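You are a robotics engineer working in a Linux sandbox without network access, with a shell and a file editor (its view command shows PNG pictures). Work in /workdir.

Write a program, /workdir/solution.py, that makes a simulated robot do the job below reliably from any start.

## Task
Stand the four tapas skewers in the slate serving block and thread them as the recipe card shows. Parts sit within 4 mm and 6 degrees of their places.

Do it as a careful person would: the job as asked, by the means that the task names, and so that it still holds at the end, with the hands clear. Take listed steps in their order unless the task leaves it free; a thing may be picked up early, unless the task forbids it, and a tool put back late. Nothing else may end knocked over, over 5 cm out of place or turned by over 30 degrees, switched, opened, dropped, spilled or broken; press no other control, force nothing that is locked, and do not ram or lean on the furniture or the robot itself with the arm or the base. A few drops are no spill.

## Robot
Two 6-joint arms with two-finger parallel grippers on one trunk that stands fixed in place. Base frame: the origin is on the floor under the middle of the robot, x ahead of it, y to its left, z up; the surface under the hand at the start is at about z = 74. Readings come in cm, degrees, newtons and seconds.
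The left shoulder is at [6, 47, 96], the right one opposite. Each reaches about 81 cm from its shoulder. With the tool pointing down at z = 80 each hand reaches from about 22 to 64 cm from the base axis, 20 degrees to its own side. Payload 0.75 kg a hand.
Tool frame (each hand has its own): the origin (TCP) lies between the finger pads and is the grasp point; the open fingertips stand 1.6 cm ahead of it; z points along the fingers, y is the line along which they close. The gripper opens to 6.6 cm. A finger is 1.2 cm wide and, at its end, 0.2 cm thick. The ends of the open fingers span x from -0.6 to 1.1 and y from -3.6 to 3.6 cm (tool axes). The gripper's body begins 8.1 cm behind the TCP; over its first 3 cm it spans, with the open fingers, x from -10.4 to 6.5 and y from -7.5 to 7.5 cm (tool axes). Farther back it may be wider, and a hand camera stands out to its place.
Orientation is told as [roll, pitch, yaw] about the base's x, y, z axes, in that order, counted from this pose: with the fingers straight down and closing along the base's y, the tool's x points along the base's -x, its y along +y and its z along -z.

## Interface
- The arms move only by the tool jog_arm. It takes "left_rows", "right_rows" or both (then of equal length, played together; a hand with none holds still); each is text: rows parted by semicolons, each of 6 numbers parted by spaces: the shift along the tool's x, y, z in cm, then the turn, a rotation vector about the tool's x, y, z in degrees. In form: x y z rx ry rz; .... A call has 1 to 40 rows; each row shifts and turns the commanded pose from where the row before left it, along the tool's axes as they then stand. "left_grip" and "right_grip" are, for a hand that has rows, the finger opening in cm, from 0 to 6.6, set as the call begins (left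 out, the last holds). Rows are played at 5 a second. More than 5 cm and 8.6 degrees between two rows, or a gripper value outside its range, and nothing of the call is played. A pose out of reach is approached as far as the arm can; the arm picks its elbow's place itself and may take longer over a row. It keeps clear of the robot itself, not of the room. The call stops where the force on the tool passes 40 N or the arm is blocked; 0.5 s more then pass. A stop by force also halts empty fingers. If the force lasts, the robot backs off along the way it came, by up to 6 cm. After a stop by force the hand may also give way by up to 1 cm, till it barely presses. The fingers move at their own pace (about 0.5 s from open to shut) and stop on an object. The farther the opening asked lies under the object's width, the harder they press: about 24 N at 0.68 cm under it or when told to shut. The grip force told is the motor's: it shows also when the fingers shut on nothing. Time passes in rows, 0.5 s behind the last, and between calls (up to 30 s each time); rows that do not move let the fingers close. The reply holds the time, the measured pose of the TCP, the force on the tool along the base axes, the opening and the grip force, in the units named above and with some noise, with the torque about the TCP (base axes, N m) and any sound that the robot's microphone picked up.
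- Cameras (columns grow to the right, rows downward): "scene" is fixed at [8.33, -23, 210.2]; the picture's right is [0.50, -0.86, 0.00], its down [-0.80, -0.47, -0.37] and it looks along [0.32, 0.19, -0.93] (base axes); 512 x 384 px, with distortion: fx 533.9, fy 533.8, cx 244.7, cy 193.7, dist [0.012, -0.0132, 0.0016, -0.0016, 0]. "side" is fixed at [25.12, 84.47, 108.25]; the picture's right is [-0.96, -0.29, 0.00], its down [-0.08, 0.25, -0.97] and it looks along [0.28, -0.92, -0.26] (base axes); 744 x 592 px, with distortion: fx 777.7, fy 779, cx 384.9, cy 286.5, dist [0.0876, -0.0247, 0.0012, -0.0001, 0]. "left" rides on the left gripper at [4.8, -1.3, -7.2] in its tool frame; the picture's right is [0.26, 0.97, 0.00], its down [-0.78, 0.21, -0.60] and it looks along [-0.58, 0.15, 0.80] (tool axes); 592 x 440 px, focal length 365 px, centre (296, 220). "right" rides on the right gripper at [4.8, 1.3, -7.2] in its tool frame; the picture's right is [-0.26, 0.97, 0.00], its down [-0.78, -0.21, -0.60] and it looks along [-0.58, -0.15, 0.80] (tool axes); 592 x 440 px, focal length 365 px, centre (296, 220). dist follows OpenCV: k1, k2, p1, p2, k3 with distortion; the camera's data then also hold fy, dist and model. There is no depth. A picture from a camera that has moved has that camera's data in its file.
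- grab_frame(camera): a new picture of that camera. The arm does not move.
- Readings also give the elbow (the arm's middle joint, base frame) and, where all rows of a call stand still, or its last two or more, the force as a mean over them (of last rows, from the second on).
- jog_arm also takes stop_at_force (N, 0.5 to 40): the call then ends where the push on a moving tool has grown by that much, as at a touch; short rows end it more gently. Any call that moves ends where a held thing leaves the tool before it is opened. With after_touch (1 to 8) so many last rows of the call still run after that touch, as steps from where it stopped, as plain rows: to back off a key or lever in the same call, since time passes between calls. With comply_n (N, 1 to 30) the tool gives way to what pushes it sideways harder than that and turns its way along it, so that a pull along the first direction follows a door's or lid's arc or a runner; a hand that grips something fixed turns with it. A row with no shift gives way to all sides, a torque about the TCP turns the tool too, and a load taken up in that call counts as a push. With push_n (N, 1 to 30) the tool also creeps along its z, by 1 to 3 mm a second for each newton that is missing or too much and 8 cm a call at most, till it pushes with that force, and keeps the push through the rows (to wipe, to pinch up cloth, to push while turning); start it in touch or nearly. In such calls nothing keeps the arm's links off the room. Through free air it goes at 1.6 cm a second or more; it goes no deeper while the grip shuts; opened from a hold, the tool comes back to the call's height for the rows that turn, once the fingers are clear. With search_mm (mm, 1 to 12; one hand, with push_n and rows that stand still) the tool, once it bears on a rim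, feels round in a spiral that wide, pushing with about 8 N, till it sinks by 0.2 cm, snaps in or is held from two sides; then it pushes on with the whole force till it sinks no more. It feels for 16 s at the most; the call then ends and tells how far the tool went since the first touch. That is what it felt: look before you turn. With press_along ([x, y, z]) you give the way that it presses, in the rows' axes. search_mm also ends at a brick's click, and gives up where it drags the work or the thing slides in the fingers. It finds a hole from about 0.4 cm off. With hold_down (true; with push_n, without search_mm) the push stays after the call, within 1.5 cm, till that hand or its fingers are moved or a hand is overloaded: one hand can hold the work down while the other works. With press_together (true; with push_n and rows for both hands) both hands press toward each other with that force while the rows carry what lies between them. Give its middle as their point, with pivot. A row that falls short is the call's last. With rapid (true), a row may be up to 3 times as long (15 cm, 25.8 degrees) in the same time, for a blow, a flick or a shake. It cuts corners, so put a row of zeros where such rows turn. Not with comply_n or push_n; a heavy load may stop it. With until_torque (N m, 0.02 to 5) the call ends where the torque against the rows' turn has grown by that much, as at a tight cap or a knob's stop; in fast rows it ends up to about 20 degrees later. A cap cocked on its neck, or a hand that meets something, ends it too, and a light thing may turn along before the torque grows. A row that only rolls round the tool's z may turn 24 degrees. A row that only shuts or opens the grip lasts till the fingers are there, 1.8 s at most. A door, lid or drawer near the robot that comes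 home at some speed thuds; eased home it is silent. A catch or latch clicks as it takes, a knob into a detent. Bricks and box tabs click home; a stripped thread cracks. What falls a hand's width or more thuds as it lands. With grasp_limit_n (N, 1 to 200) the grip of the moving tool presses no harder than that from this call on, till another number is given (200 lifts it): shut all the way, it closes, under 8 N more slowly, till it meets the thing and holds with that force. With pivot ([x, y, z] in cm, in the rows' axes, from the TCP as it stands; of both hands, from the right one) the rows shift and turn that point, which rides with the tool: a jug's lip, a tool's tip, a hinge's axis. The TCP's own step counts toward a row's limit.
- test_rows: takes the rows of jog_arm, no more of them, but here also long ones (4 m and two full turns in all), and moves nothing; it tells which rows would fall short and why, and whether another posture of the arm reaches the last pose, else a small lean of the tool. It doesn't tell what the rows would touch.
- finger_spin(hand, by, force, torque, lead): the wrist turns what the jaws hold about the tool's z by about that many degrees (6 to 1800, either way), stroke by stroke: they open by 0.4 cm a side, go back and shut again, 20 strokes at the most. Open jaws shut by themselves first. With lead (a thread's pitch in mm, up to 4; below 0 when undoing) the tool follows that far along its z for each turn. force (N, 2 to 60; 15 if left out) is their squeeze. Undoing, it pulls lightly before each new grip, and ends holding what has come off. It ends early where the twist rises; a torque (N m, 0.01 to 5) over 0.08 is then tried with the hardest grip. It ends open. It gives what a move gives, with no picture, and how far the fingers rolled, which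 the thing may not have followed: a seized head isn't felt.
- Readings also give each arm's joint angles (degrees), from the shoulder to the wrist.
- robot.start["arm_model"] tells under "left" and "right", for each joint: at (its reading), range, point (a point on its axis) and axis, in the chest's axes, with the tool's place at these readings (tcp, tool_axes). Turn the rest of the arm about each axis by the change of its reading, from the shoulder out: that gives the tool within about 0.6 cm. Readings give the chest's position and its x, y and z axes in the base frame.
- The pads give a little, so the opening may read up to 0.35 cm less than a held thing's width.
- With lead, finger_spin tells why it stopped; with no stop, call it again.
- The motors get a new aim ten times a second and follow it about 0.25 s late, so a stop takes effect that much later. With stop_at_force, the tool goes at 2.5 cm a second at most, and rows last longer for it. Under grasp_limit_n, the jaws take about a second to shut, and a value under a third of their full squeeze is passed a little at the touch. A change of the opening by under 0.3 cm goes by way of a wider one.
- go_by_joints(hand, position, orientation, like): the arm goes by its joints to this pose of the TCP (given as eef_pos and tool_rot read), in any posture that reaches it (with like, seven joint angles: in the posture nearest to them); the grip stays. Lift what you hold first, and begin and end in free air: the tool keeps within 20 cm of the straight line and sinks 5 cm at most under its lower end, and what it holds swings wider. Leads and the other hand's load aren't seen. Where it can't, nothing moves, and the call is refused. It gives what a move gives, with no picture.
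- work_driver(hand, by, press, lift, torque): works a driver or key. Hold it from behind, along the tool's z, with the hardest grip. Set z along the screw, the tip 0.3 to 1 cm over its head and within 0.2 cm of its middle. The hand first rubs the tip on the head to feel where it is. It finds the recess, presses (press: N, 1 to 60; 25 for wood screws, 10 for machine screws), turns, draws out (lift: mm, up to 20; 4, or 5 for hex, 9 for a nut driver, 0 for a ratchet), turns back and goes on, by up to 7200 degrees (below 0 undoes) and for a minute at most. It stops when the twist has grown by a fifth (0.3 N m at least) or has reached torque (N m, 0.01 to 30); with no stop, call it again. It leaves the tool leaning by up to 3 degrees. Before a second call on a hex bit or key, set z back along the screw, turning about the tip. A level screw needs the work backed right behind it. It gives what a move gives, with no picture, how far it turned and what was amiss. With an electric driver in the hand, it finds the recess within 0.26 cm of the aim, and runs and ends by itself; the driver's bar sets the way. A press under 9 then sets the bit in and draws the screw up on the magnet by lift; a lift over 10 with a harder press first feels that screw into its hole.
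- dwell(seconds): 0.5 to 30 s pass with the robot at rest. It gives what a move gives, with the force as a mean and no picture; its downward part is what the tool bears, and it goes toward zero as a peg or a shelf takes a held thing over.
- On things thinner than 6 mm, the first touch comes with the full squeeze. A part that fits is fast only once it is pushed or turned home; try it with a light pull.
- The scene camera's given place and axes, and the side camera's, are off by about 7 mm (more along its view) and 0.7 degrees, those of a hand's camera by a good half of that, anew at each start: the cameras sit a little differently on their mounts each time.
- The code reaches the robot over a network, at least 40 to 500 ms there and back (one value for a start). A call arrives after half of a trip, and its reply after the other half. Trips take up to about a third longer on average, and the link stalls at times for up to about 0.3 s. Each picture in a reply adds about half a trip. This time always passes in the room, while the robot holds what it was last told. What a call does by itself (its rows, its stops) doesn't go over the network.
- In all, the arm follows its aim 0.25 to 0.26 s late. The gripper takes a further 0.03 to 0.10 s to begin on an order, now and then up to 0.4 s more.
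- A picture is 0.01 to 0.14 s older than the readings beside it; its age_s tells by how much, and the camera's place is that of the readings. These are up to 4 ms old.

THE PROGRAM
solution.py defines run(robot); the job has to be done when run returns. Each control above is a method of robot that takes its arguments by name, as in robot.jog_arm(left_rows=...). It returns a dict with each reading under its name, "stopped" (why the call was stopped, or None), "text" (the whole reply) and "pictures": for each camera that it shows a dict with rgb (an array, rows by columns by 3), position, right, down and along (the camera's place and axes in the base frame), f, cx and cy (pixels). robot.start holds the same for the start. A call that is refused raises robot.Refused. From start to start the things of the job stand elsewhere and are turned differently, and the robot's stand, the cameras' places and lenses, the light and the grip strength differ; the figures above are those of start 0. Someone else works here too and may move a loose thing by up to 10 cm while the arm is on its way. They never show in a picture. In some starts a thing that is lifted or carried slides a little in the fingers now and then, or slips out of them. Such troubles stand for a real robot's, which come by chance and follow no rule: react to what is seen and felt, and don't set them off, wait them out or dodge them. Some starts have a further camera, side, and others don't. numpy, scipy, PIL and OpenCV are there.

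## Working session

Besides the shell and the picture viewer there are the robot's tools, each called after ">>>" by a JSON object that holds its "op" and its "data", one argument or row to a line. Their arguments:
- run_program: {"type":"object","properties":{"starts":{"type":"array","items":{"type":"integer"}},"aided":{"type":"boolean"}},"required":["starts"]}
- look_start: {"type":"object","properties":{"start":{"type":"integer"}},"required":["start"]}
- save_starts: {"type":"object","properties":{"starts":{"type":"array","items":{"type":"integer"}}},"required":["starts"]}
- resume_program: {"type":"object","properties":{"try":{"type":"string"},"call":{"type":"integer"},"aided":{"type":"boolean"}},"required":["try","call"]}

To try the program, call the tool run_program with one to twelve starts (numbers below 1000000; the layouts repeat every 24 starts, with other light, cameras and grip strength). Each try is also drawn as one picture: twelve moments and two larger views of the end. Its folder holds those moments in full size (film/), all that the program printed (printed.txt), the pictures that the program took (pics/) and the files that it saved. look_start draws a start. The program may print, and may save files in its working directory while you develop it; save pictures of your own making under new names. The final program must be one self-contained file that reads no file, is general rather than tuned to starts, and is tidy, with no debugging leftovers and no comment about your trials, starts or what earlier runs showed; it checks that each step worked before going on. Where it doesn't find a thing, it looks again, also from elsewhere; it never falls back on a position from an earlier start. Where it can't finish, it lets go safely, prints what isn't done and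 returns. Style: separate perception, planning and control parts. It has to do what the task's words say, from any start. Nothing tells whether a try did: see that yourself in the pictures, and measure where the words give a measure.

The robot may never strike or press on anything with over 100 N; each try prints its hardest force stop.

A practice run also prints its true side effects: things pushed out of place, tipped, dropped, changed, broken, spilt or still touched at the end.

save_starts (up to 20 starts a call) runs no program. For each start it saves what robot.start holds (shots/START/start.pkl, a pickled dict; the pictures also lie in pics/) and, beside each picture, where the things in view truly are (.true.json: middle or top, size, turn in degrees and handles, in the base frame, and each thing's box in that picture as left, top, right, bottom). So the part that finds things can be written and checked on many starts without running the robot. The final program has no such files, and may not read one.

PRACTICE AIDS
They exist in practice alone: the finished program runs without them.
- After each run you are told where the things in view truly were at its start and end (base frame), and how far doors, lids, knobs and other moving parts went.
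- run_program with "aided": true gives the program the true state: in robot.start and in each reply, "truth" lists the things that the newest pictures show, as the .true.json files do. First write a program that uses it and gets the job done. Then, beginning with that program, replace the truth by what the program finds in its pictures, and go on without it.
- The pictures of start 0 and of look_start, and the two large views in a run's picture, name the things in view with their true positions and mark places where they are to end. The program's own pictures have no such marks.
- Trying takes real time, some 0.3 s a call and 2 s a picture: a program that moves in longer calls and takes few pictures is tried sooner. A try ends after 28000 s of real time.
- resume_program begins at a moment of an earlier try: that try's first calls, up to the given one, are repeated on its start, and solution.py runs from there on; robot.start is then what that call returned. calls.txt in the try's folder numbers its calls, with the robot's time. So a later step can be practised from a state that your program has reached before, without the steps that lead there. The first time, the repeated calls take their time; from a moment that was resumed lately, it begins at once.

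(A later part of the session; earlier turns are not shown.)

```bash
cd /workdir && cat src/60_job.py; cat tools/runlib.py
```

```text
# =============================================================================
# Control: moving about and looking
# =============================================================================

PARKED = {"left": frame((25.0, 42.0, 104.0), TOOL_DOWN), "right": frame((25.0, -42.0, 104.0), TOOL_DOWN)}
OVER_ALL, ABOVE_SKEWERS = 95.0, 87.5


class Workplace:
    """The two arms and the table, with the means to get about and to keep the table's state known."""

    def __init__(self, robot):
        self.robot, self.table = robot, None
        self.arms = {hand: Arm(robot, hand) for hand in HANDS}
        self.calibrations = {hand: arm.calibration for hand, arm in self.arms.items()}
        self.random = np.random.default_rng(0)

    def other(self, arm):
        return next(other for other in self.arms.values() if other is not arm)

    def travel(self, arm, tool, room, opening=None):
        options = {} if opening is None else arm.fingers_at(opening)
        path = route(arm.calibration, room, arm.tool, tool, max(arm.opening, opening or 0.0), arm.load)
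        if path is None:
            raise Setback(f"the {arm.hand} arm found no free way")
        arm.way_out = None
        arm.travel(path, rest=2, **options)
        if arm.load and not arm.holds_load():
            raise Setback(f"the {arm.load.name} slipped out")

    def park(self, arm):
        if not arm.parked:
            self.travel(arm, PARKED[arm.hand], Room(self.table.things()))
            arm.parked = True

    def go(self, arm, tool, room, opening=None):
        self.park(self.other(arm))
        self.travel(arm, tool, room, opening)

    def look(self, arm):
        view, other = arm.look(), self.other(arm)
        view.screens += arm_bodies(other.hand, other.joints, other.opening)
        return view

    def look_past_load(self, arm):
        view = self.look(arm)
        if arm.load:
            view.screens += Thing(arm.load.name, view.tool @ arm.load.pose).bodies()
        return view

    def look_from_near(self, arm, tool, points, room, apart_from=(), opening=None):
        """A view of some points from a vantage near a tool pose, as a list that is empty if there is none."""
        there = vantage(arm.calibration, room, tool, points, opening or arm.opening, arm.load, apart_from, self.random)
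        if there is None:
            return []
        self.go(arm, there, room, opening)
        return [self.look_past_load(arm)]

    def tour(self, tools):
        """Views from tool poses high over the table, given by hand."""
        room, views = Room(self.table.things(), ABOVE_SKEWERS), {hand: [] for hand in HANDS}
        for arm in sorted(self.arms.values(), key=lambda arm: arm.parked):
            for tool in in_order(arm.calibration, tools[arm.hand], arm.joints):
                if place(arm.tool)[2] < OVER_ALL - 3.0:
                    self.go(arm, raised(arm.hand, arm.tool, OVER_ALL), Room(self.table.things()))
                if route(arm.calibration, room, arm.tool, tool, WIDEST, arm.load) is not None:
                    self.go(arm, tool, room, None if arm.load else WIDEST)
                    views[arm.hand].append(self.look_past_load(arm))
        return views

    def survey(self, points, views=()):
        """Looks at some points from several sides, beyond what some views show, and updates the table."""
        points = points[~covered(points, self.table.slabs, ("card",), 0.0)]
        wanted = np.full(len(points), 2.5)
        for hand, view in views:
            wanted = np.maximum(wanted - worth(self.calibrations[hand], view.tool[None], points)[0], 0.0)
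        room = Room(self.table.things(), ABOVE_SKEWERS)
        more = self.tour(covering_poses(self.calibrations, room, points, wanted, self.random))
        self.table.update([view for _, view in views] + more["left"] + more["right"])

    def survey_all(self, views=()):
        self.survey(spots_around(np.array([45.0, -5.0, TABLE]), 62.0), views)

    def overview(self):
        """The fixed camera's view, with the arms out of the way."""
        for arm in self.arms.values():
            if not arm.parked:
                arm.jump(raised(arm.hand, arm.tool, 104.0))
                arm.jump(PARKED[arm.hand])
                arm.parked = True
        view = View(self.robot.grab_frame(camera="scene")["pictures"]["scene"])
        view.screens = [body for arm in self.arms.values() for body in arm_bodies(arm.hand, arm.joints, WIDEST)]
        view.wood = table_tone([view])
        return view

    def set_up(self):
        """Finds the block, calibrates both arms on it and finds everything else."""
        for attempt in range(5):
            scene = [self.overview()]
            block = Thing("block", slab_guesses(scene, "block", 3)[attempt // 2])
            self.table = Table([block] + [Thing(name, pose) for name, count in (("card", 1), ("rack", 1), ("board", 2))
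                                          for pose in slab_guesses(scene, name, count)])
            room = Room(self.table.things(), ABOVE_SKEWERS)
            views = self.tour({hand: calibration_poses(self.calibrations[hand], room, block, self.random) for hand in HANDS})
            if min(calibrate(self.calibrations, block, views).values()) > 0.7:
                break
        else:
            raise Setback("the serving block was not found")
        if block.pose[1, 0] > 0.0:
            block.pose = block.pose @ frame(rotation=about(2, np.pi))
        self.survey_all([(hand, view) for hand in HANDS for view in views[hand]])

    def withdraw(self, arm):
        """Takes a hand out of whatever it was doing, and notes if it has lost its load."""
        if arm.parked and not arm.load:
            return
        arm.wait(3)
        if not arm.holds_load():
            width = pressed_width(arm.load) if arm.load else arm.opening
            self.table.held = None if arm.load else self.table.held
            arm.load = None
            arm.wait(4, **arm.fingers_at(max(width, arm.opening) + RELEASE))
        if arm.way_out is not None:
            way_out, arm.way_out = arm.way_out, None
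            arm.glide(way_out, 0.7, free=False)
        arm.glide(raised(arm.hand, arm.tool, OVER_ALL), 2.0, free=False)
        arm.jump(arm.tool)

    def take_stock(self, spots):
        """Looks round some spots, and all over the table if something is missing then."""
        for arm in self.arms.values():
            self.withdraw(arm)
        self.survey(np.concatenate([spots_around(spot, 10.0) for spot in spots]))
        for _ in range(2):
            if self.table.missing():
                self.survey_all()


# =============================================================================
# Control: picking things up and putting them in place
# =============================================================================

GRIP_FORCE = {"skewer": 20.0, "piece": 12.0}
PEG_LENGTH = -PEG_END - COLLAR_TOP
PEG_SEARCH = np.concatenate([np.zeros((2, 3)), ring(0.14, count=6), ring(0.27, count=10)])


class Handling:
    """One move of one thing by one arm."""

    def __init__(self, workplace, move):
        self.workplace, self.table, self.arm = workplace, workplace.table, workplace.arms[move.hand]
        self.thing, self.pick, self.berth = move.thing, move.pick, move.berth

    def neighbours(self, spot):
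        return bodies_of([other for other in self.table.things(but=[self.thing])
                          if near(other, spot, other.shape.extent + 12.0)])

    def fetch(self):
        """Goes to the thing, closes in on it by sight, grips it and lifts it."""
        workplace, arm, thing, pick = self.workplace, self.arm, self.thing, self.pick
        room, hover = Room(self.table.things()), backed(pick.tool, BACK_OFF)
        planned = Thing(thing.name, thing.pose)
        views = workplace.look_from_near(arm, hover, carry(thing.pose, thing.shape.parts[0].corners[::5]), room,
                                         [place(hover @ arm.calibration.mount())], pick.opening)
        workplace.go(arm, hover, room, pick.opening)
        views.append(workplace.look(arm))
        self.recognise(views, planned)
        arm.way_out = hover
        for distance in (3.0, 0.3):
            arm.glide(backed(following(pick.tool, planned, thing), distance), 0.8, rest=2, free=distance > 1.0)
            views.append(workplace.look(arm))
            self.track(views)
        arm.glide(following(pick.tool, planned, thing), 0.3, rest=2, free=False)
        arm.wait(7, grasp_limit_n=GRIP_FORCE.get(thing.name, GRIP_FORCE["piece"]), **arm.fingers_at(0.0))
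        arm.load = Thing(thing.name, inverse(arm.tool) @ thing.pose)
        self.table.take(thing)
        if not arm.holds_load():
            raise Setback(f"the fingers did not get hold of the {thing.name}")
        arm.way_out = shifted(arm.tool, 3.5 * UP)
        arm.glide(arm.way_out, 0.7)
        self.check_grip()

    def recognise(self, views, planned):
        """Makes sure that the thing is there, and lies as the pick was planned for."""
        thing = self.thing
        found = self.table.follow(thing, views, self.neighbours(place(thing.pose)))
        if found.merit < LIKELY:
            raise Setback(f"the {thing.name} is not where it was")
        thing.pose = found.thing.pose
        if (gap(thing.pose, planned.pose)[0] > 1.0 or abs(tilt_of(thing.pose) - tilt_of(planned.pose)) > np.radians(14)
                or is_lying(thing) != is_lying(planned)
                or is_lying(thing) and abs(thing.pose[:3, 2] @ planned.pose[:3, 2]) < np.cos(np.radians(20))):
            raise Rethink

    def track(self, views):
        """Refines the thing's pose, having made sure that the newest view still shows it there."""
        thing, bodies = self.thing, self.neighbours(place(self.thing.pose))
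        turns = (3.0, 3.0) if is_lying(thing) else (1.0, 3.0 * (thing.name == "manchego"))
        if fit(thing, views[-1:], leeway(*turns, 0.2, 0.1), 0.3, bodies).edges < LIKELY:
            raise Setback(f"the {thing.name} has moved")
        thing.pose = fit(thing, views, leeway(*turns, 0.3, 0.2), 0.3, bodies).pose

    def check_grip(self):
        """Looks how the load sits in the fingers. Returns the view, and whether the load has slid."""
        arm = self.arm
        if not arm.holds_load():
            raise Setback(f"the {self.thing.name} slipped out")
        view = self.workplace.look(arm)
        found = fit_held(arm.load, view)
        if found.merit < LIKELY:
            raise Setback(f"the {self.thing.name} cannot be made out between the fingers")
        distance, angle = gap(arm.load.pose, found.thing.pose)
        arm.load = found.thing
        view.screens += Thing(arm.load.name, view.tool @ arm.load.pose).bodies()
        return view, distance > 0.35 or angle > np.radians(6.0)

    def deliver(self):
        """Takes the load into its berth, lets go and checks that it sits there."""
        arm, berth = self.arm, self.berth
        way, views = self.bring_over()
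        seat = way.pose if berth.hole is None else self.locate_seat(way.pose, views)
        arm.way_out = arm.carrying(seat, berth.entry)
        if berth.hole is None:
            self.lower(seat, 0.8)
            self.lower(seat, 0.1, free=False)
        elif self.thing.name == "skewer":
            self.insert(seat, views)
        else:
            self.thread(seat, way.drop, views)
        arm.load = None
        self.table.put(way.pose, berth.hole)
        arm.wait(4, **arm.fingers_at(arm.opening + RELEASE + 0.1))
        arm.glide(arm.way_out, 0.8)
        self.check_seated()

    def bring_over(self):
        """Carries the load to where its way into the berth begins. Returns that way and views of the place."""
        workplace, arm, berth = self.workplace, self.arm, self.berth
        for _ in range(3):
            way = placings(arm.calibration, self.thing.name, [arm.load.pose], berth)[0]
            if way is None:
                raise Rethink
            above, views = arm.carrying(way.pose, berth.entry), []
            if berth.hole is not None:
                stack = self.table.stacks[berth.hole]
                points = (carry(stack[0].pose, np.outer([4.0, 6.0, 8.0, SKEWER_TIP], UP)) if stack else
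                          ring(0.8, count=6) + place(way.pose) - COLLAR_TOP * UP)
                for _ in range(2):
                    eyes = [place(view.pose) for view in views] + [place(above @ arm.calibration.mount())]
                    views += workplace.look_from_near(arm, above, points, berth.room, eyes)
            workplace.go(arm, above, berth.room)
            view, slid = self.check_grip()
            if not slid:
                return way, views + [view]
        raise Setback(f"the {self.thing.name} keeps sliding in the fingers")

    def locate_seat(self, seat, views):
        """Where a seat is in the newest views: by the block and, for a piece, by the tip of its skewer."""
        block, stack = self.table.block, self.table.stacks[self.berth.hole]
        others = [thing for thing in self.table.things(but=[block] + stack[:1]) if near(thing, place(seat), 20.0)]
        found = fit(block, views, leeway(0.3, 0.5, 0.3, 0.2), 0.5, bodies_of(others + stack[:1]))
        change = found.pose @ inverse(block.pose)
        if found.edges < SLAB_EDGES or gap(change @ seat, seat)[0] > 0.9:
            raise Setback("the block is not where it was")
        seat = frame(place(change @ seat), about(2, turn_vector(axes(change))[2]) @ axes(seat))
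        if not stack:
            return seat
        skewer = Thing("skewer", change @ block.pose @ frame((BLOCK_HOLES[self.berth.hole], 0.0, COLLAR_IN_BLOCK)))
        found = fit(skewer, views, leeway(1.5, 0.0, 0.1, 0.05), 0.3, bodies_of(others), reaches=(0.1, 0.08, 0.06))
        if found.edges < LIKELY:
            raise Setback("a skewer is not where it was")
        tip = carry(found.pose, SKEWER_TIP * UP[None])[0]
        return frame([tip[0], tip[1], place(seat)[2]], axes(seat))

    def lower(self, seat, height, free=True):
        """Brings the load to a height above its seat. Returns by how much it stays higher."""
        tool = self.arm.carrying(seat, height)
        self.arm.glide(tool, 0.45, rest=2, free=free)
        if free:
            self.arm.align(tool)
        return place(self.arm.tool)[2] - place(tool)[2]

    def insert(self, seat, views):
        """Sets a skewer's peg into its hole, feeling round for it if it lands on the rim."""
        arm = self.arm
        for offset in PEG_SEARCH:
            self.lower(shifted(seat, offset), PEG_LENGTH + 0.45)
            if not offset.any():
                view, slid = self.check_grip()
                if slid:
                    raise Rethink
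                seat = self.locate_seat(self.berth.pose @ frame(rotation=axes(self.berth.pose).T @ axes(seat)),
                                        views + [view])
                self.lower(seat, PEG_LENGTH + 0.3)
            if self.lower(shifted(seat, offset), PEG_LENGTH - 0.65, free=False) < 0.3:
                break
            arm.glide(arm.carrying(shifted(seat, offset), PEG_LENGTH + 0.6), 0.45, free=False)
        else:
            raise Setback("the skewer's peg did not find its hole")
        seat = shifted(seat, offset)
        self.lower(seat, 0.1, free=False)
        self.check_grip()
        if place(arm.tool @ arm.load.pose)[2] - place(seat)[2] > 0.7:
            raise Setback("the skewer did not go down into its hole")

    def thread(self, seat, drop, views):
        """Passes a piece over the skewer's tip and takes it down as far as the hand can follow."""
        at_tip = self.berth.entry - TIP_ENTRY
        self.lower(seat, at_tip + 0.6)
        if self.check_grip()[1]:
            raise Rethink
        self.lower(seat, at_tip + 0.35)
        if self.lower(seat, at_tip - 1.2, free=False) > 0.4 or self.check_grip()[1]:
            raise Setback(f"the {self.thing.name} did not go over the skewer's tip")
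        self.lower(seat, drop + 0.15, free=False)

    def check_seated(self):
        workplace, thing = self.workplace, self.thing
        points, room = carry(thing.pose, thing.shape.parts[0].corners[::5]), Room(self.table.things())
        views = workplace.look_from_near(self.arm, self.arm.tool, points, room)
        check = self.table.follow if self.berth.hole is None else fit_seated
        found = check(thing, views, self.neighbours(place(thing.pose))) if views else Find(0.0, thing)
        if found.merit < LIKELY:
            raise Setback(f"the {thing.name} is not seen in its place")
        thing.pose = found.thing.pose


# =============================================================================
# The job
# =============================================================================

def holding_of(workplace):
    """By hand, the pick that has been made already."""
    return {hand: [Pick(0.0, arm.tool, arm.load.pose, arm.opening)] for hand, arm in workplace.arms.items() if arm.load}


def assemble(workplace):
    """Makes move after move, and looks at things again after each setback, until the block is seen complete."""
    table, doubts, idle, setbacks = workplace.table, [], 0, 0
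    for _ in range(90):
        try:
            if doubts:
                workplace.take_stock(doubts)
                doubts = []
            if not table.open_holes():
                workplace.take_stock([place(stack[0].pose) for stack in table.stacks])
                if not table.open_holes():
                    return
            move = next_move(workplace.calibrations, table, holding_of(workplace))
            if move is None:
                idle += 1
                if idle > 3:
                    return
                workplace.survey_all()
                continue
            handling = Handling(workplace, move)
            if not table.held:
                doubts = [place(move.thing.pose)]
                handling.fetch()
            doubts = [place(move.berth.pose)]
            handling.deliver()
            doubts = []
        except Rethink:
            doubts = []
        except Setback as setback:
            print(f"Setback: {setback}.")
            doubts = doubts or [place(table.block.pose)]
            setbacks += 1
            if setbacks > 15:
                return


def clear_away(workplace):
    """Puts down what a hand still holds and takes both hands out of the way."""
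    for arm in workplace.arms.values():
        workplace.withdraw(arm)
    if workplace.table.held:
        move = staging_move(workplace.calibrations, workplace.table, workplace.table.held, holding_of(workplace), [])
        if move:
            Handling(workplace, move).deliver()
    for arm in workplace.arms.values():
        workplace.park(arm)


def report(table):
    for hole in range(len(BLOCK_HOLES)):
        lacking = [layer[hole] for layer in RECIPE[len(table.stacks[hole]) if table else 0:]]
        print(f"Hole {hole + 1}: " + (f"NOT DONE, it lacks {', '.join(lacking)}." if lacking else "done."))


def run(robot):
    workplace = Workplace(robot)
    try:
        workplace.set_up()
        assemble(workplace)
    except Setback as setback:
        print(f"Giving up: {setback}.")
    try:
        clear_away(workplace)
    except (Setback, Rethink) as setback:
        print(f"The hands could not be cleared: {setback}.")
    report(workplace.table)
from lib import *
def load(run):
    """calls and the pictures of a recorded run"""
    C=pickle.load(open(run+'/calls.pkl','rb'))
    files=[f for f in sorted(glob.glob(run+'/pics/*.png'),key=lambda f:int(f.split('/')[-1].split('_')[0])) if '/000_' not in f]
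    P=[]; last=C[0][2]
    for k,(n,kw,r) in enumerate(C):
        if k==0 or isinstance(r,str): continue
        if 'left_eef_pos' in r: last=r
        if n=='grab_frame':
            c=kw['camera']; P.append(dict(call=k,cam=c,meta=r['pictures'][c],file=files[len(P)] if len(P)<len(files) else None,r=last,truth=r.get('truth')))
            assert P[-1]['file'] is None or c in P[-1]['file'],(P[-1]['file'],c)
    return C,P
def joints_of(h,r): return backward(h,pose_from_reading(r[h+'_eef_pos'],r[h+'_tool_rot']))
def mkview(cal,p): h=p['cam']; return cal[h].view(picture(p),joints_of(h,p['r']),min(6.6,p['r'][h+'_grip_width']))
def calibrated(run,verbose=True):
    s=int(run.split('start')[1])
    if os.path.exists(run+'/calls.pkl'):
        C,P=load(run); st=C[0][2]; sel={h:[p for p in P if p['cam']==h][1:9] for h in HANDS}
    else:
        st=start(s); P=oldrun(run); sel={h:[p for p in P if p['cam']==h and p['tag'] in ('cal','')][:12] for h in HANDS}
    cal={h:Calibration(h,inverse(pose_from_reading(st[h+'_eef_pos'],st[h+'_tool_rot']))@camera_pose(st['pictures'][h]),View(start(0)['pictures'][h])) for h in HANDS}
    views={h:[mkview(cal,p) for p in sel[h]] for h in HANDS}
    T=truethings(truth(s%24)); b=[x for x in T if x.name=='block'][0]; true=b.pose.copy(); t=time.time()
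    q=calibrate(cal,b,views); off=b.pose@inverse(true)
    if verbose:
        print(run,q,'blk err',twist_of(inverse(true)@b.pose),'%.1f s'%(time.time()-t))
        for h in HANDS: e=cal[h].errors; print('  ',np.degrees(e[:6]),np.degrees(e[6:10]),e[10:13],np.degrees(e[13:16]),e[16:])
    for x in T:
        if x is not b: x.pose=off@x.pose
    return cal,b,T,P,off
def surveyed(run):
    cal,b,T,P,off=calibrated(run,False); V=[]
    for p in P:
        if p['cam'] in HANDS:
            v=mkview(cal,p); o=[h for h in HANDS if h!=p['cam']][0]; v.screens+=arm_bodies(o,joints_of(o,p['r']),6.6); V.append(v)
    p=P[0]; sc=View(picture(p)); sc.screens=[x for h in HANDS for x in arm_bodies(h,joints_of(h,p['r']),6.6)]; sc.wood=table_tone([sc])
    return cal,b,T,V,sc
RUNS=[f'runs/010_start{s}' for s in (1,2,6,11,13,14,15,16,19,21,22,23)]
class Replay:
    def __init__(s,run):
        s.run=run='/workdir/runs/'+run; s.C,s.P=load(run); st=s.C[0][2]; s.by={p['call']:p for p in s.P}
        s.cal={h:Calibration(h,inverse(pose_from_reading(st[h+'_eef_pos'],st[h+'_tool_rot']))@camera_pose(st['pictures'][h]),View(dict(st['pictures'][h],rgb=np.zeros((440,592,3),np.uint8)))) for h in HANDS}
        s.states=sorted(int(f[-8:-4]) for f in glob.glob(run+'/state_*.pkl')); s.table(0)
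    def table(s,call):
        n=max([k for k in s.states if k<=call] or s.states[:1]); d=s.state=pickle.load(open(s.run+'/state_%04d.pkl'%n,'rb'))
        for h in HANDS: s.cal[h].errors=d['errors'][h]; s.cal[h].wood=d['wood'][h]
        t=Table([Thing(*x) for x in d['slabs']]); t.unsure=set(); t.loose=[Thing(*x) for x in d['loose']]; t.stacks=[[Thing(*x) for x in k] for k in d['stacks']]
        return t
    def view(s,call): return mkview(s.cal,s.by[call])
    def pics(s,a,b): return [k for k in s.by if a<=k<=b]
    def show(s,calls,name,cols=3,z=0.7):
        ims=[]
        for k in calls:
            im=cv2.resize(cv2.imread(s.by[k]['file']),(int(592*z),int(440*z)),interpolation=cv2.INTER_AREA); cv2.putText(im,str(k),(4,16),0,.6,(0,255,255),2); ims.append(im)
        grid(ims,name,cols)
def grid(ims,name,cols=3):
    ims=list(ims)+[np.zeros_like(ims[0])]*(-len(ims)%cols)
    cv2.imwrite('/workdir/view/'+name+'.png',np.vstack([np.hstack(ims[i:i+cols]) for i in range(0,len(ims),cols)]))
def commands(C):
    """per jog call: dict(call,hand,cmds (rows x6), q0, q1, t0,t1, force)"""
    cmd={h:None for h in HANDS}; out=[]; last=C[0][2]
    for k,(n,kw,r) in enumerate(C):
        if k==0 or isinstance(r,str) or 'left_eef_pos' not in r: continue
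        if n=='go_by_joints': cmd[kw['hand']]=pose_from_reading(kw['position'],kw['orientation'])
        if n=='jog_arm':
            h='left' if 'left_rows' in kw else 'right'
            if cmd[h] is not None:
                before=backward(h,cmd[h]); P=[]
                for row in kw[h+'_rows'].split(';'):
                    v=np.array(row.split(),float); cmd[h]=cmd[h]@frame(v[:3],turn(np.radians(v[3:]))); P.append(cmd[h])
                out.append(dict(call=k,hand=h,c0=before,cmds=backward(h,np.array(P)),q0=joints_of(h,last),q1=joints_of(h,r),t0=last['clock'],t1=r['clock'],force=r[h+'_force'],stopped=r['stopped'],w=r[h+'_grip_width']))
                if r['stopped']: cmd[h]=None
        last=r
    return out
```

```bash
cd /workdir && ls runs | tail -12; ls -la --time-style=full-iso runs/013_start20 | head -20; head -150 runs/013_start20/notes.txt | cut -c1-190
```

```text
010_start23
010_start6
011_start21
012_start20
012_start3
012_start7
013_start20
013_start3
013_start7
014_start20
015_start20
015_start7
total 6460
drwxr-xr-x  4 agent agent    4096 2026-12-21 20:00:29.533805703 +0000 .
drwxr-xr-x 33 agent agent    4096 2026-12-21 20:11:02.529777275 +0000 ..
-rw-r--r--  1 agent agent 4931901 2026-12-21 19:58:27.277811193 +0000 calls.pkl
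-rw-r--r--  1 agent agent   26177 1970-01-01 00:00:00.000000000 +0000 calls.txt
drwxr-xr-x  2 agent agent    4096 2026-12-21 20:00:29.429805707 +0000 film
-rw-r--r--  1 agent agent 1239671 1970-01-01 00:00:00.000000000 +0000 film.png
-rw-r--r--  1 agent agent   27431 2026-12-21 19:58:21.117811470 +0000 notes.txt
drwxr-xr-x  2 agent agent   36864 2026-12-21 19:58:19.149321316 +0000 pics
-rw-r--r--  1 agent agent     540 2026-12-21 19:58:27.240508547 +0000 printed.txt
-rw-r--r--  1 agent agent  118093 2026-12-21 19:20:53.435825115 +0000 solution.py
-rw-r--r--  1 agent agent    4227 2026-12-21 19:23:04.934320763 +0000 state_0072.pkl
-rw-r--r--  1 agent agent    4228 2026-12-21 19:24:13.149667659 +0000 state_0109.pkl
-rw-r--r--  1 agent agent    4229 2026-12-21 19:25:16.050234138 +0000 state_0143.pkl
-rw-r--r--  1 agent agent    4230 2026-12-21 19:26:15.873654313 +0000 state_0176.pkl
-rw-r--r--  1 agent agent    4231 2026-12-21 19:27:10.506934430 +0000 state_0209.pkl
-rw-r--r--  1 agent agent    4232 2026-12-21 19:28:17.404752900 +0000 state_0246.pkl
-rw-r--r--  1 agent agent    4231 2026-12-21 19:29:43.716882741 +0000 state_0289.pkl
-rw-r--r--  1 agent agent    4233 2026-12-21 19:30:42.311490067 +0000 state_0320.pkl
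-rw-r--r--  1 agent agent    4234 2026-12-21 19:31:39.955379625 +0000 state_0356.pkl
39 calibrated {'left': np.float64(0.9446972093081594), 'right': np.float64(0.9546078087728018)}
72  seated 0.13 skewer [-0.04 -0.02 -0.34] t0.7  4 TRUE [49.1, -25.4, 80.9] y-94 t0
72  seated 0.14 skewer [-0.05 -0.02 -0.48] t1.3  4 TRUE [49.1, -25.4, 80.9] y-94 t0
72  seated 0.15 skewer [-0.06 -0.03 -0.38] t1.1  4 TRUE [40.7, -24.8, 80.9] y-94 t0
72  seated 0.18 skewer [ 0.01 -0.02 -0.46] t0.8  4 TRUE [36.5, -24.5, 80.9] y-94 t0
72  seated 0.87 skewer [-0.   -0.06 -0.01] t0.2  4 TRUE [49.1, -25.4, 80.9] y-94 t0
72  seated 0.88 skewer [ 0.04 -0.07 -0.1 ] t0.4  4 TRUE [44.9, -25.1, 80.9] y-94 t0
72  seated 0.84 skewer [ 0.02 -0.07 -0.09] t0.3  4 TRUE [40.7, -24.8, 80.9] y-94 t0
72  seated 0.87 skewer [ 0.02 -0.01 -0.01] t0.3  4 TRUE [36.5, -24.5, 80.9] y-94 t0
72 update 32 views; missing {} stacks [0, 0, 0, 0] blk [47.48  0.42 74.  ] []
72 === right skewer [ 40.66 -24.79  77.71] t0 h0 -> 0 cost 5.0 lean 40 drop 0.0 open 3.0
77  follow 0.92 skewer [ 40.7  -24.91  77.58] t1 h0 d [ 0.04 -0.11 -0.13] 2
79  track skewer [ 40.67 -24.88  77.6 ] t1 h0
81  track skewer [ 40.66 -24.85  77.63] t1 h0
85  held 0.94 [ 0.14 -0.04  1.53] moved 0.16 1.0 axis [ 0.64 -0.   -0.76] w 1.29
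91  held 0.95 [ 0.17 -0.03  1.48] moved 0.07 0.1 axis [ 0.64 -0.   -0.76] w 1.29
91  seat [-0.01 -0.06  0.05] 3
96  lower 2.45 [-0.04  0.08 -0.08] [5.4, 6.8, -3.0]
97  held 0.95 [ 0.17 -0.02  1.46] moved 0.02 0.1 axis [ 0.65 -0.   -0.76] w 1.29
97  seat [-0.02 -0.06  0.04] 4
102  lower 2.30 [-0.03  0.11 -0.  ] [4.6, 6.0, -3.2]
103  lower 1.35 [-0.05 -0.07 -0.11] [-0.4, -1.0, 2.4]
104  lower 0.10 [0.09 0.02 0.04] [-5.6, -6.0, 2.1]
105  held 0.95 [ 0.16 -0.03  1.45] moved 0.02 1.4 axis [ 0.67 -0.   -0.75] w 1.29
109  seated 0.95 skewer [-0.03 -0.09 -0.06] t0.3  1 TRUE [56.3, 2.4, 81.5] y37 t0
109 === right skewer [ 49.01 -25.4   77.79] t0 h0 -> 1 cost 3.4 lean 25 drop 0.0 open 3.0
113  follow 0.90 skewer [ 49.06 -25.3   77.84] t1 h0 d [0.05 0.1  0.05] 2
115  track skewer [ 49.06 -25.25  77.79] t1 h0
117  track skewer [ 49.07 -25.23  77.78] t1 h0
121  held 0.68 [ 0.19 -0.05  1.32] moved 0.17 4.2 axis [-0.46 -0.01 -0.89] w 1.28
127  held 0.73 [ 0.26 -0.    1.09] moved 0.25 0.5 axis [-0.46 -0.02 -0.89] w 1.28
127  seat [ 0.05 -0.03  0.07] 3
132  lower 2.45 [-0.01 -0.    0.23] [1.3, 1.1, -1.8]
133  held 0.77 [ 0.3  -0.01  0.98] moved 0.12 1.3 axis [-0.45 -0.04 -0.89] w 1.28
133  seat [ 0.05 -0.03  0.07] 4
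136  lower 2.30 [0.02 0.04 0.  ] [-2.9, -3.9, 0.7]
137  lower 1.35 [-0.19 -0.05 -0.24] [0.2, 0.3, 1.6]
138  lower 0.10 [-0.08  0.07  0.16] [-5.8, -6.4, 3.6]
139  held 0.63 [0.36 0.04 1.16] moved 0.20 5.8 axis [-0.36 -0.   -0.93] w 1.28
143  seated 0.94 skewer [ 0.06 -0.03  0.04] t0.2  1 TRUE [50.5, 1.1, 81.5] y177 t0
143 === right skewer [ 36.47 -24.42  77.79] t0 h0 -> 2 cost 3.3 lean 25 drop 0.0 open 3.0
147  follow 0.90 skewer [ 36.3  -24.42  77.84] t0 h0 d [-0.17 -0.    0.04] 2
149  track skewer [ 36.3  -24.44  77.86] t0 h0
151  track skewer [ 36.3  -24.45  77.85] t0 h0
155  held 0.69 [ 0.21 -0.04  1.23] moved 0.09 2.1 axis [-0.44  0.01 -0.9 ] w 1.26
161  held 0.72 [ 0.21 -0.02  1.34] moved 0.12 2.0 axis [-0.43 -0.02 -0.9 ] w 1.26
161  seat [ 0.04 -0.03  0.07] 3
166  lower 2.45 [-0.11 -0.1  -0.12] [0.0, -0.2, -1.3]
167  held 0.77 [ 0.16 -0.03  1.42] moved 0.09 0.7 axis [-0.44 -0.02 -0.9 ] w 1.26
167  seat [ 0.04 -0.02  0.07] 4
169  lower 2.30 [ 0.02  0.02 -0.05] [4.0, 4.6, -3.1]
170  lower 1.35 [0.01 0.1  0.15] [1.4, 1.2, 1.7]
171  lower 0.10 [-0.    0.07  0.1 ] [0.8, 1.9, 2.6]
172  held 0.67 [ 0.47 -0.04  1.38] moved 0.31 28.7 axis [ 0.05  0.03 -1.  ] w 1.26
176  seated 0.95 skewer [ 0.09  0.04 -0.01] t0.2  1 TRUE [44.7, -0.3, 81.5] y-4 t0
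176 === right skewer [ 44.86 -25.1   77.7 ] t0 h0 -> 3 cost 3.3 lean 20 drop 0.0 open 3.0
180  follow 0.91 skewer [ 44.69 -24.82  77.79] t0 h0 d [-0.17  0.28  0.09] 2
182  track skewer [ 44.71 -24.79  77.79] t0 h0
184  track skewer [ 44.71 -24.77  77.79] t1 h0
188  held 0.73 [ 0.38 -0.02  1.06] moved 0.27 3.4 axis [-0.39 -0.   -0.92] w 1.29
194  held 0.77 [ 0.39 -0.02  1.2 ] moved 0.14 1.0 axis [-0.37 -0.01 -0.93] w 1.29
194  seat [ 0.03 -0.    0.06] 3
199  lower 2.45 [-0.1   0.09 -0.06] [3.4, 4.2, -1.1]
200  held 0.79 [ 0.36 -0.03  1.25] moved 0.06 0.2 axis [-0.38 -0.01 -0.93] w 1.29
200  seat [0.03 0.   0.07] 4
202  lower 2.30 [ 0.03 -0.04  0.  ] [2.0, 3.1, -3.0]
203  lower 1.35 [-0.04  0.06  0.08] [0.2, 0.2, 1.5]
204  lower 0.10 [0.02 0.01 0.11] [0.6, -0.3, 2.5]
205  held 0.69 [ 0.35 -0.04  1.34] moved 0.09 2.4 axis [-0.34 -0.   -0.94] w 1.28
209  seated 0.95 skewer [ 0.02 -0.01  0.03] t0.3  1 TRUE [38.8, -1.7, 81.5] y-99 t0
209 === left chorizo [65.08 10.57 74.66] t1 h0 -> 0 cost 3.3 lean 35 drop 0.0 open 4.6
214  follow 0.95 chorizo [64.88 10.72 74.65] t1 h0 d [-0.2   0.15 -0.  ] 2
216  track chorizo [64.88 10.67 74.87] t1 h0
218  track chorizo [64.89 10.64 74.85] t1 h0
222  held 0.93 [ 0.55 -0.03  1.33] moved 0.15 1.5 axis [-0.58  0.   -0.82] w 2.86
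228  held 0.93 [ 0.56 -0.03  1.32] moved 0.01 0.7 axis [-0.58 -0.   -0.81] w 2.86
228  seat [-0.03 -0.02  0.  ] 3
233  lower 8.80 [ 0.01 -0.1   0.18] [0.7, -0.2, -0.1]
234  held 0.92 [ 0.57 -0.03  1.3 ] moved 0.02 0.4 axis [-0.58  0.   -0.81] w 2.86
239  lower 8.55 [ 0.02  0.06 -0.  ] [7.4, -5.1, -0.3]
240  lower 7.00 [-0.03 -0.06  0.02] [2.4, -1.6, 2.1]
241  held 0.91 [ 0.57 -0.03  1.31] moved 0.01 0.3 axis [-0.58  0.   -0.81] w 2.86
242  lower 0.15 [ 0.03 -0.    0.32] [1.3, 0.1, 0.5]
246  seated 0.79 chorizo [ 0.13 -0.2   0.09] t0.2  1 TRUE [56.5, 2.2, 80.0] y11 t4
246 === right gherkin [ 63.26 -30.41  74.95] t3 h0 -> 1 cost 2.7 lean 25 drop 0.0 open 4.0
251  follow 0.87 gherkin [ 63.16 -30.39  74.9 ] t1 h0 d [-0.1   0.02 -0.05] 2
253  track gherkin [ 63.15 -30.41  75.16] t1 h0
255  track gherkin [ 63.1  -30.42  75.19] t1 h0
259  held 0.88 [0.56 0.05 1.17] moved 0.13 1.4 axis [-0.42  0.01 -0.91] w 2.32
265  held 0.88 [0.56 0.06 1.18] moved 0.02 0.9 axis [-0.42 -0.01 -0.91] w 2.32
265  seat [ 0.04 -0.02  0.04] 3
270  lower 8.80 [ 0.18 -0.02  0.23] [1.3, 1.1, -0.8]
271  held 0.89 [0.56 0.06 1.19] moved 0.01 0.1 axis [-0.42 -0.01 -0.91] w 2.32
276  lower 8.55 [0.11 0.16 0.15] [8.3, 7.4, -0.5]
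277  lower 7.00 [0.14 0.2  0.75] [3.0, 2.6, 6.8]
277 !!! Setback the gherkin did not go over the skewer's tip
289  follow 0.98 manchego [40.75 12.   75.04] t2 h16 d [ 0.01 -0.02  0.01] 3
289  follow 1.01 gherkin [ 40.54 -10.2   74.9 ] t0 h0 d [ 0.07  0.02 -0.02] 2
289  follow 0.95 olive [65.39 -9.31 75.19] t0 h0 d [ 0.06 -0.02 -0.  ] 3
289  follow 0.83 tomato [ 48.7  -34.37  76.41] t0 h0 d [ 0.01 -0.38 -0.  ] 2
289  follow 0.90 onion [ 55.5  -19.38  74.98] t2 h0 d [-0.01  0.08  0.  ] 2
289  seated 0.80 chorizo [ 0.1  -0.08 -0.03] t0.1  3 TRUE [56.5, 2.2, 80.0] y11 t4
289  seated 0.95 skewer [-0.02  0.07 -0.03] t0.1  3 TRUE [50.5, 1.1, 81.5] y177 t0
289  seated 0.95 skewer [-0.05 -0.01 -0.01] t0.1  3 TRUE [44.7, -0.3, 81.5] y-4 t0
289  seated 0.95 skewer [-0.02  0.02 -0.05] t0.3  3 TRUE [38.8, -1.7, 81.5] y-99 t0
289 update 3 views; missing {} stacks [2, 1, 1, 1] blk [47.46  0.41 74.  ] []
289 === right gherkin [ 63.1  -30.42  75.19] t1 h0 -> 1 cost 2.1 lean 1 drop 0.0 open 2.3
296  held 0.84 [0.37 0.02 1.3 ] moved 0.22 32.2 axis [-0.84 -0.02 -0.55] w 2.32
302  held 0.82 [ 0.38 -0.    1.27] moved 0.04 1.0 axis [-0.83 -0.01 -0.56] w 2.32
302  seat [0.08 0.1  0.02] 3
307  lower 8.80 [-0.01  0.05 -0.04] [4.7, 1.8, -2.3]
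308  held 0.84 [ 0.41 -0.02  1.08] moved 0.19 2.4 axis [-0.81  0.   -0.59] w 2.32
313  lower 8.55 [0.04 0.03 0.03] [0.6, -0.5, 0.5]
314  lower 7.00 [-0.18 -0.03 -0.  ] [-1.2, -2.0, 0.6]
315  held 0.89 [0.47 0.   0.96] moved 0.13 1.4 axis [-0.82 -0.01 -0.57] w 2.32
316  lower 0.15 [-0.15 -0.02  0.16] [-3.8, -4.5, 2.0]
320  seated 0.78 gherkin [-0.1   0.2   0.14] t0.9  1 TRUE [50.4, 1.4, 80.3] y-143 t4
320 === left chorizo [46.25 21.06 75.85] t1 h0 -> 2 cost 1.5 lean 15 drop 0.0 open 4.6
325  follow 0.94 chorizo [46.16 21.08 75.85] t1 h0 d [-0.09  0.02  0.  ] 2
327  track chorizo [46.23 21.   75.95] t2 h0
329  track chorizo [46.21 21.03 76.  ] t2 h0
333  held 0.94 [ 0.5  -0.04  1.21] moved 0.22 1.4 axis [-0.25  0.   -0.97] w 2.92
339  held 0.90 [ 0.52 -0.04  1.2 ] moved 0.02 0.3 axis [-0.26  0.   -0.97] w 2.92
339  seat [0.04 0.01 0.04] 3
343  lower 8.80 [-0.    0.02 -0.01] [6.3, -6.4, -0.1]
344  held 0.91 [ 0.52 -0.04  1.19] moved 0.01 0.1 axis [-0.26  0.01 -0.97] w 2.92
349  lower 8.55 [-0.06  0.07 -0.28] [1.2, -1.2, 1.1]
350  lower 7.00 [ 0.07 -0.07 -0.02] [1.2, -2.2, 1.5]
351  held 0.91 [ 0.53 -0.04  1.18] moved 0.01 0.2 axis [-0.26  0.   -0.97] w 2.92
352  lower 0.15 [ 0.12 -0.14  0.31] [0.3, -0.1, 1.5]
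356  seated 0.78 chorizo [ 0.15 -0.13  0.18] t0.5  1 TRUE [44.8, -0.6, 80.0] y-163 t5
356 === right gherkin [ 40.54 -10.2   74.9 ] t0 h0 -> 3 cost 0.9 lean 5 drop 0.0 open 4.0
361  follow 0.87 gherkin [ 40.45 -10.31  74.92] t2 h0 d [-0.09 -0.1   0.03] 2
363  track gherkin [ 40.54 -10.26  75.08] t1 h0
365  track gherkin [ 40.51 -10.29  75.15] t2 h0
369  held 0.88 [0.21 0.04 0.8 ] moved 0.19 1.9 axis [-0.05 -0.01 -1.  ] w 2.32
375  held 0.89 [0.35 0.09 0.64] moved 0.21 2.7 axis [-0.1  -0.02 -0.99] w 2.32
375  seat [ 0.02 -0.03 -0.04] 3
380  lower 8.80 [0.06 0.03 0.08] [-0.6, 0.0, -1.3]
381  held 0.89 [0.37 0.08 0.62] moved 0.03 0.8 axis [-0.1  -0.01 -0.99] w 2.32
386  lower 8.55 [-0.26  0.02 -0.12] [-0.5, -1.5, 0.1]
387  lower 7.00 [ 0.13 -0.04  0.06] [0.4, 0.9, 1.6]
388  held 0.90 [0.36 0.08 0.64] moved 0.02 0.1 axis [-0.11 -0.01 -0.99] w 2.32
389  lower 0.15 [0.01 0.27 0.35] [-1.4, 0.0, 7.5]
393  seated 0.74 gherkin [0.19 0.09 0.2 ] t1.2  1 TRUE [38.9, -1.6, 80.3] y110 t1
393 === left manchego [40.75 12.   75.04] t2 h16 -> 0 cost 3.9 lean 35 drop 0.0 open 3.6
398  follow 1.03 manchego [40.68 12.01 75.01] t0 h17 d [-0.07  0.   -0.03] 2
400  track manchego [40.67 12.01 75.04] t0 h17
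402  track manchego [40.66 12.01 75.01] t1 h17
406  held 0.89 [0.5  0.02 1.  ] moved 0.12 0.6 axis [ 0.56 -0.01 -0.83] w 2.01
```

```bash
cd /workdir && cat tools/lib.py tools/edit.py tools/build.py tools/t_plan.py tools/t_find.py tools/both.sh py
```

```text
import glob,sys,pickle,json,time,os
sys.path.insert(0,'/workdir/tools')
for _f in sorted(glob.glob('/workdir/src/*.py')): exec(compile(open(_f).read(),_f,'exec'))
from mont import mont
from truth import truth
np.set_printoptions(precision=2,suppress=True,linewidth=200)
def start(s): return pickle.load(open(f'/workdir/shots/{s}/start.pkl','rb'))
def oldrun(run):
    L=pickle.load(open(run+'/log.pkl','rb')); out=[]
    files=[f for f in sorted(glob.glob(run+'/pics/*.png')) if '/000_' not in f]
    for e in L:
        if e['kind']!='pic': continue
        for c,cam in e['r']['cams'].items():
            out.append(dict(cam=c,tag=e['tag'],r=e['r'],file=files[len(out)],meta=cam))
    return out
def picture(p): return dict(p['meta'],rgb=cv2.imread(p['file'])[...,::-1])
def draw(view,things,img=None,z=1,bodies=()):
    img=cv2.resize(view.rgb[...,::-1],None,fx=z,fy=z,interpolation=cv2.INTER_CUBIC) if img is None else img
    for t in things:
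        o=outline(t.shape,t.pose,view,bodies)
        for p,m in zip(o.pixels,o.outer): cv2.circle(img,tuple(((p+.5)*z-.5).round().astype(int)),1 if z>1 else 0,(255,0,255) if m else (255,255,0),-1)
    return img
def crop(view,t,r=2.6,size=200,mark=True,bodies=(),centre=None):
    c=place(t.pose) if centre is None else centre; u=view.project(c[None])[0]; k=size/(2*r*view.scale(c))
    M=np.array([[k,0,size/2-k*u[0]],[0,k,size/2-k*u[1]]]); img=cv2.warpAffine(view.rgb[...,::-1].copy(),M,(size,size),flags=cv2.INTER_CUBIC)
    if mark:
        o=outline(t.shape,t.pose,view,bodies)
        for p,m in zip(o.pixels,o.outer): cv2.circle(img,tuple((M@np.r_[p,1]).round().astype(int)),0 if size<250 else 1,(255,0,255) if m else (255,255,0),-1)
    return img
SHORT={'slate serving block':'block','tapas skewer':'skewer','chorizo slice':'chorizo','manchego cube':'manchego','green olive':'olive','gherkin chunk':'gherkin','pearl onion':'onion','cherry tomato':'tomato'}
def truethings(T):
    out=[]
    for t in T:
        n=SHORT[t['name']]; c=np.array(t['centre'],float)
        if n=='block': c[2]-=1.7
        if n=='skewer': c[2]-=3.1
        th=Thing(n,frame(c,about(2,np.radians(t['yaw'])))); th.tilt=t['tilt']; out.append(th)
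    return out
def sub(p,*pairs):
    p='/workdir/'+p; s=open(p).read()
    for a,b in pairs:
        assert s.count(a)==1,(p,s.count(a),a)
        s=s.replace(a,b)
    open(p,'w').write(s)
def cut(p,first,last,new):
    """replace from the text first up to (not including) the text last"""
    p='/workdir/'+p; s=open(p).read(); i=s.index(first); j=s.index(last,i+1) if last else len(s)
    open(p,'w').write(s[:i]+new+s[j:])
import glob,sys
def source(extra=(),upto='99'):
    fs=[f for f in sorted(glob.glob('/workdir/src/*.py')) if f.split('/')[-1][:2]<=upto]
    return ''.join(open(f).read() for f in fs+list(extra))
if __name__=='__main__':
    open('/workdir/solution.py','w').write(source(sys.argv[1:]))
from lib import *
def layout(s):
    st=start(s); T=truethings(truth(s)); run=f'/workdir/runs/010_start{s}'
    cal={h:Calibration(h,inverse(pose_from_reading(st[h+'_eef_pos'],st[h+'_tool_rot']))@camera_pose(st['pictures'][h]),View(st['pictures'][h])) for h in HANDS}
    b=[x for x in T if x.name=='block'][0]; sk=[x for x in T if x.name=='skewer']; sk.sort(key=lambda t:t.pose[0,3]+.1*t.pose[1,3]); d=place(sk[-1].pose)-place(sk[0].pose)
    if b.pose[1,0]>0: b.pose=b.pose@frame(rotation=about(2,np.pi))
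    c=np.mean([place(x.pose) for x in sk],0); c[2]=74; rack=Thing('rack',frame(c,about(2,heading_of(d))))
    if os.path.exists(run+'/slabs.pkl'):
        S=[Thing(*x) for x in pickle.load(open(run+'/slabs.pkl','rb'))]; F=[b,rack]+[x for x in S if x.name in('card','board')]; P=[Thing(*x) for x in pickle.load(open(run+'/pieces.pkl','rb'))]
        for x in F: x.pose[2,3]=TABLE
    else:
        v=View(st['pictures']['scene']); v.wood=table_tone([v])
        F=[b,rack,Thing('card',slab_guesses([v],'card',1)[0])]+[Thing('board',p) for p in slab_guesses([v],'board',2)]; P=[x for x in T if x.name in PIECES]
        for p in P: p.pose=p.pose@frame(rotation=about(1,np.radians(p.tilt)))
        F=[f for f in F if f.name!='board' or not any(covered(place(p.pose)[None],[f],('board',),.8)[0] and p.pose[2,3]<75.4 for p in P+[b,rack])]
    for p in P: p.pose=shifted(p.pose,-np.clip(above_ground(carry(p.pose,p.shape.points),F).min(),-.4,.4)*UP)
    t=Table(F); t.unsure=set(); t.loose=sk+P
    if t.missing()['tomato']:
        x=Thing('tomato',frame()); sp,_=free_spots(t,x); x.pose=frame(sp[np.linalg.norm(sp-[40,-35,74],axis=1).argmin()]+1.2*UP); t.loose.append(x)
    return cal,t
def play(s):
    cal,t=layout(s); t0=time.time(); out=f'{s}:'
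    for k in range(30):
        if not t.open_holes(): break
        m=next_move(cal,t)
        if m is None: out+=' STUCK %s %s'%(t.open_holes(),[(x.name,place(x.pose)[:2].round()) for x in t.loose if x.name in [t.next_on(h).name for h in t.open_holes()]]); break
        src='*' if m.thing not in t.loose else ''
        out+=' %s%s%s%s'%(m.thing.name[:2],src,m.hand[0].upper(),'_' if m.berth.hole is None else m.berth.hole)+('(%.0f)'%m.cost if m.cost>7 else '')+('d%.0f'%m.way.drop if m.way.drop>1.5 else '')
        t.take(m.thing); t.put(m.way.pose,m.berth.hole)
    print(out,'t%.0f'%(time.time()-t0),flush=True)
if __name__=='__main__':
    L=[int(x) for x in sys.argv[2:]] or range(24)
    for s in L[int(sys.argv[1])::2]: play(s)
from runlib import *
import collections
_id=identify; LOG=[]
def identify2(name,spot,views,things):
    f=_id(name,spot,views,things); LOG.append(f); return f
import lib; lib.identify=identify2
for run in RUNS[int(sys.argv[1])::2]:
    cal,b,T,V,sc=surveyed(run); slabs=[Thing(*x) for x in pickle.load(open(run+'/slabs.pkl','rb'))]; t0=time.time(); LOG.clear()
    F=find_pieces(V,slabs+[t for t in T if t.name=='skewer'],collections.Counter(PIECES*2)); line='%s %d tried %d %.0fs '%(run[-7:],len(F),len(LOG),time.time()-t0)
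    for m,p in LOG:
        t=min(T,key=lambda t:gap(t.pose,p.pose)[0]); d=place(p.pose)-place(t.pose); got=p in F; tilt=np.degrees(tilt_of(p.pose))
        if got and t.name==p.name and np.abs(d).max()<.55 and m>.78 and abs(tilt-min(t.tilt,180-t.tilt))<8 or not got and m<.6 or got and p.name=='tomato' and m>.8 and tilt<5 and np.linalg.norm(d)>2: continue
        line+='\n    %s %s m%.2f tilt %.0f'%('GOT' if got else 'rej',p.name,m,tilt)+(' true %s %s tilt %d'%(t.name,d,t.tilt) if np.linalg.norm(d)<2 else ' at %s'%place(p.pose))
    print(line,flush=True)
    pickle.dump([(t.name,t.pose) for t in F],open(run+'/pieces.pkl','wb'))
export OMP_NUM_THREADS=1; cd /workdir; f=$1; shift; python3 $f 0 "$@" > /tmp/o0 2>&1 & python3 $f 1 "$@" > /tmp/o1 2>&1; wait; cat /tmp/o0 /tmp/o1
#!/bin/bash
export OMP_NUM_THREADS=1 PYTHONPATH=$PYTHONPATH:/workdir/tools
exec python3 "$@"
```

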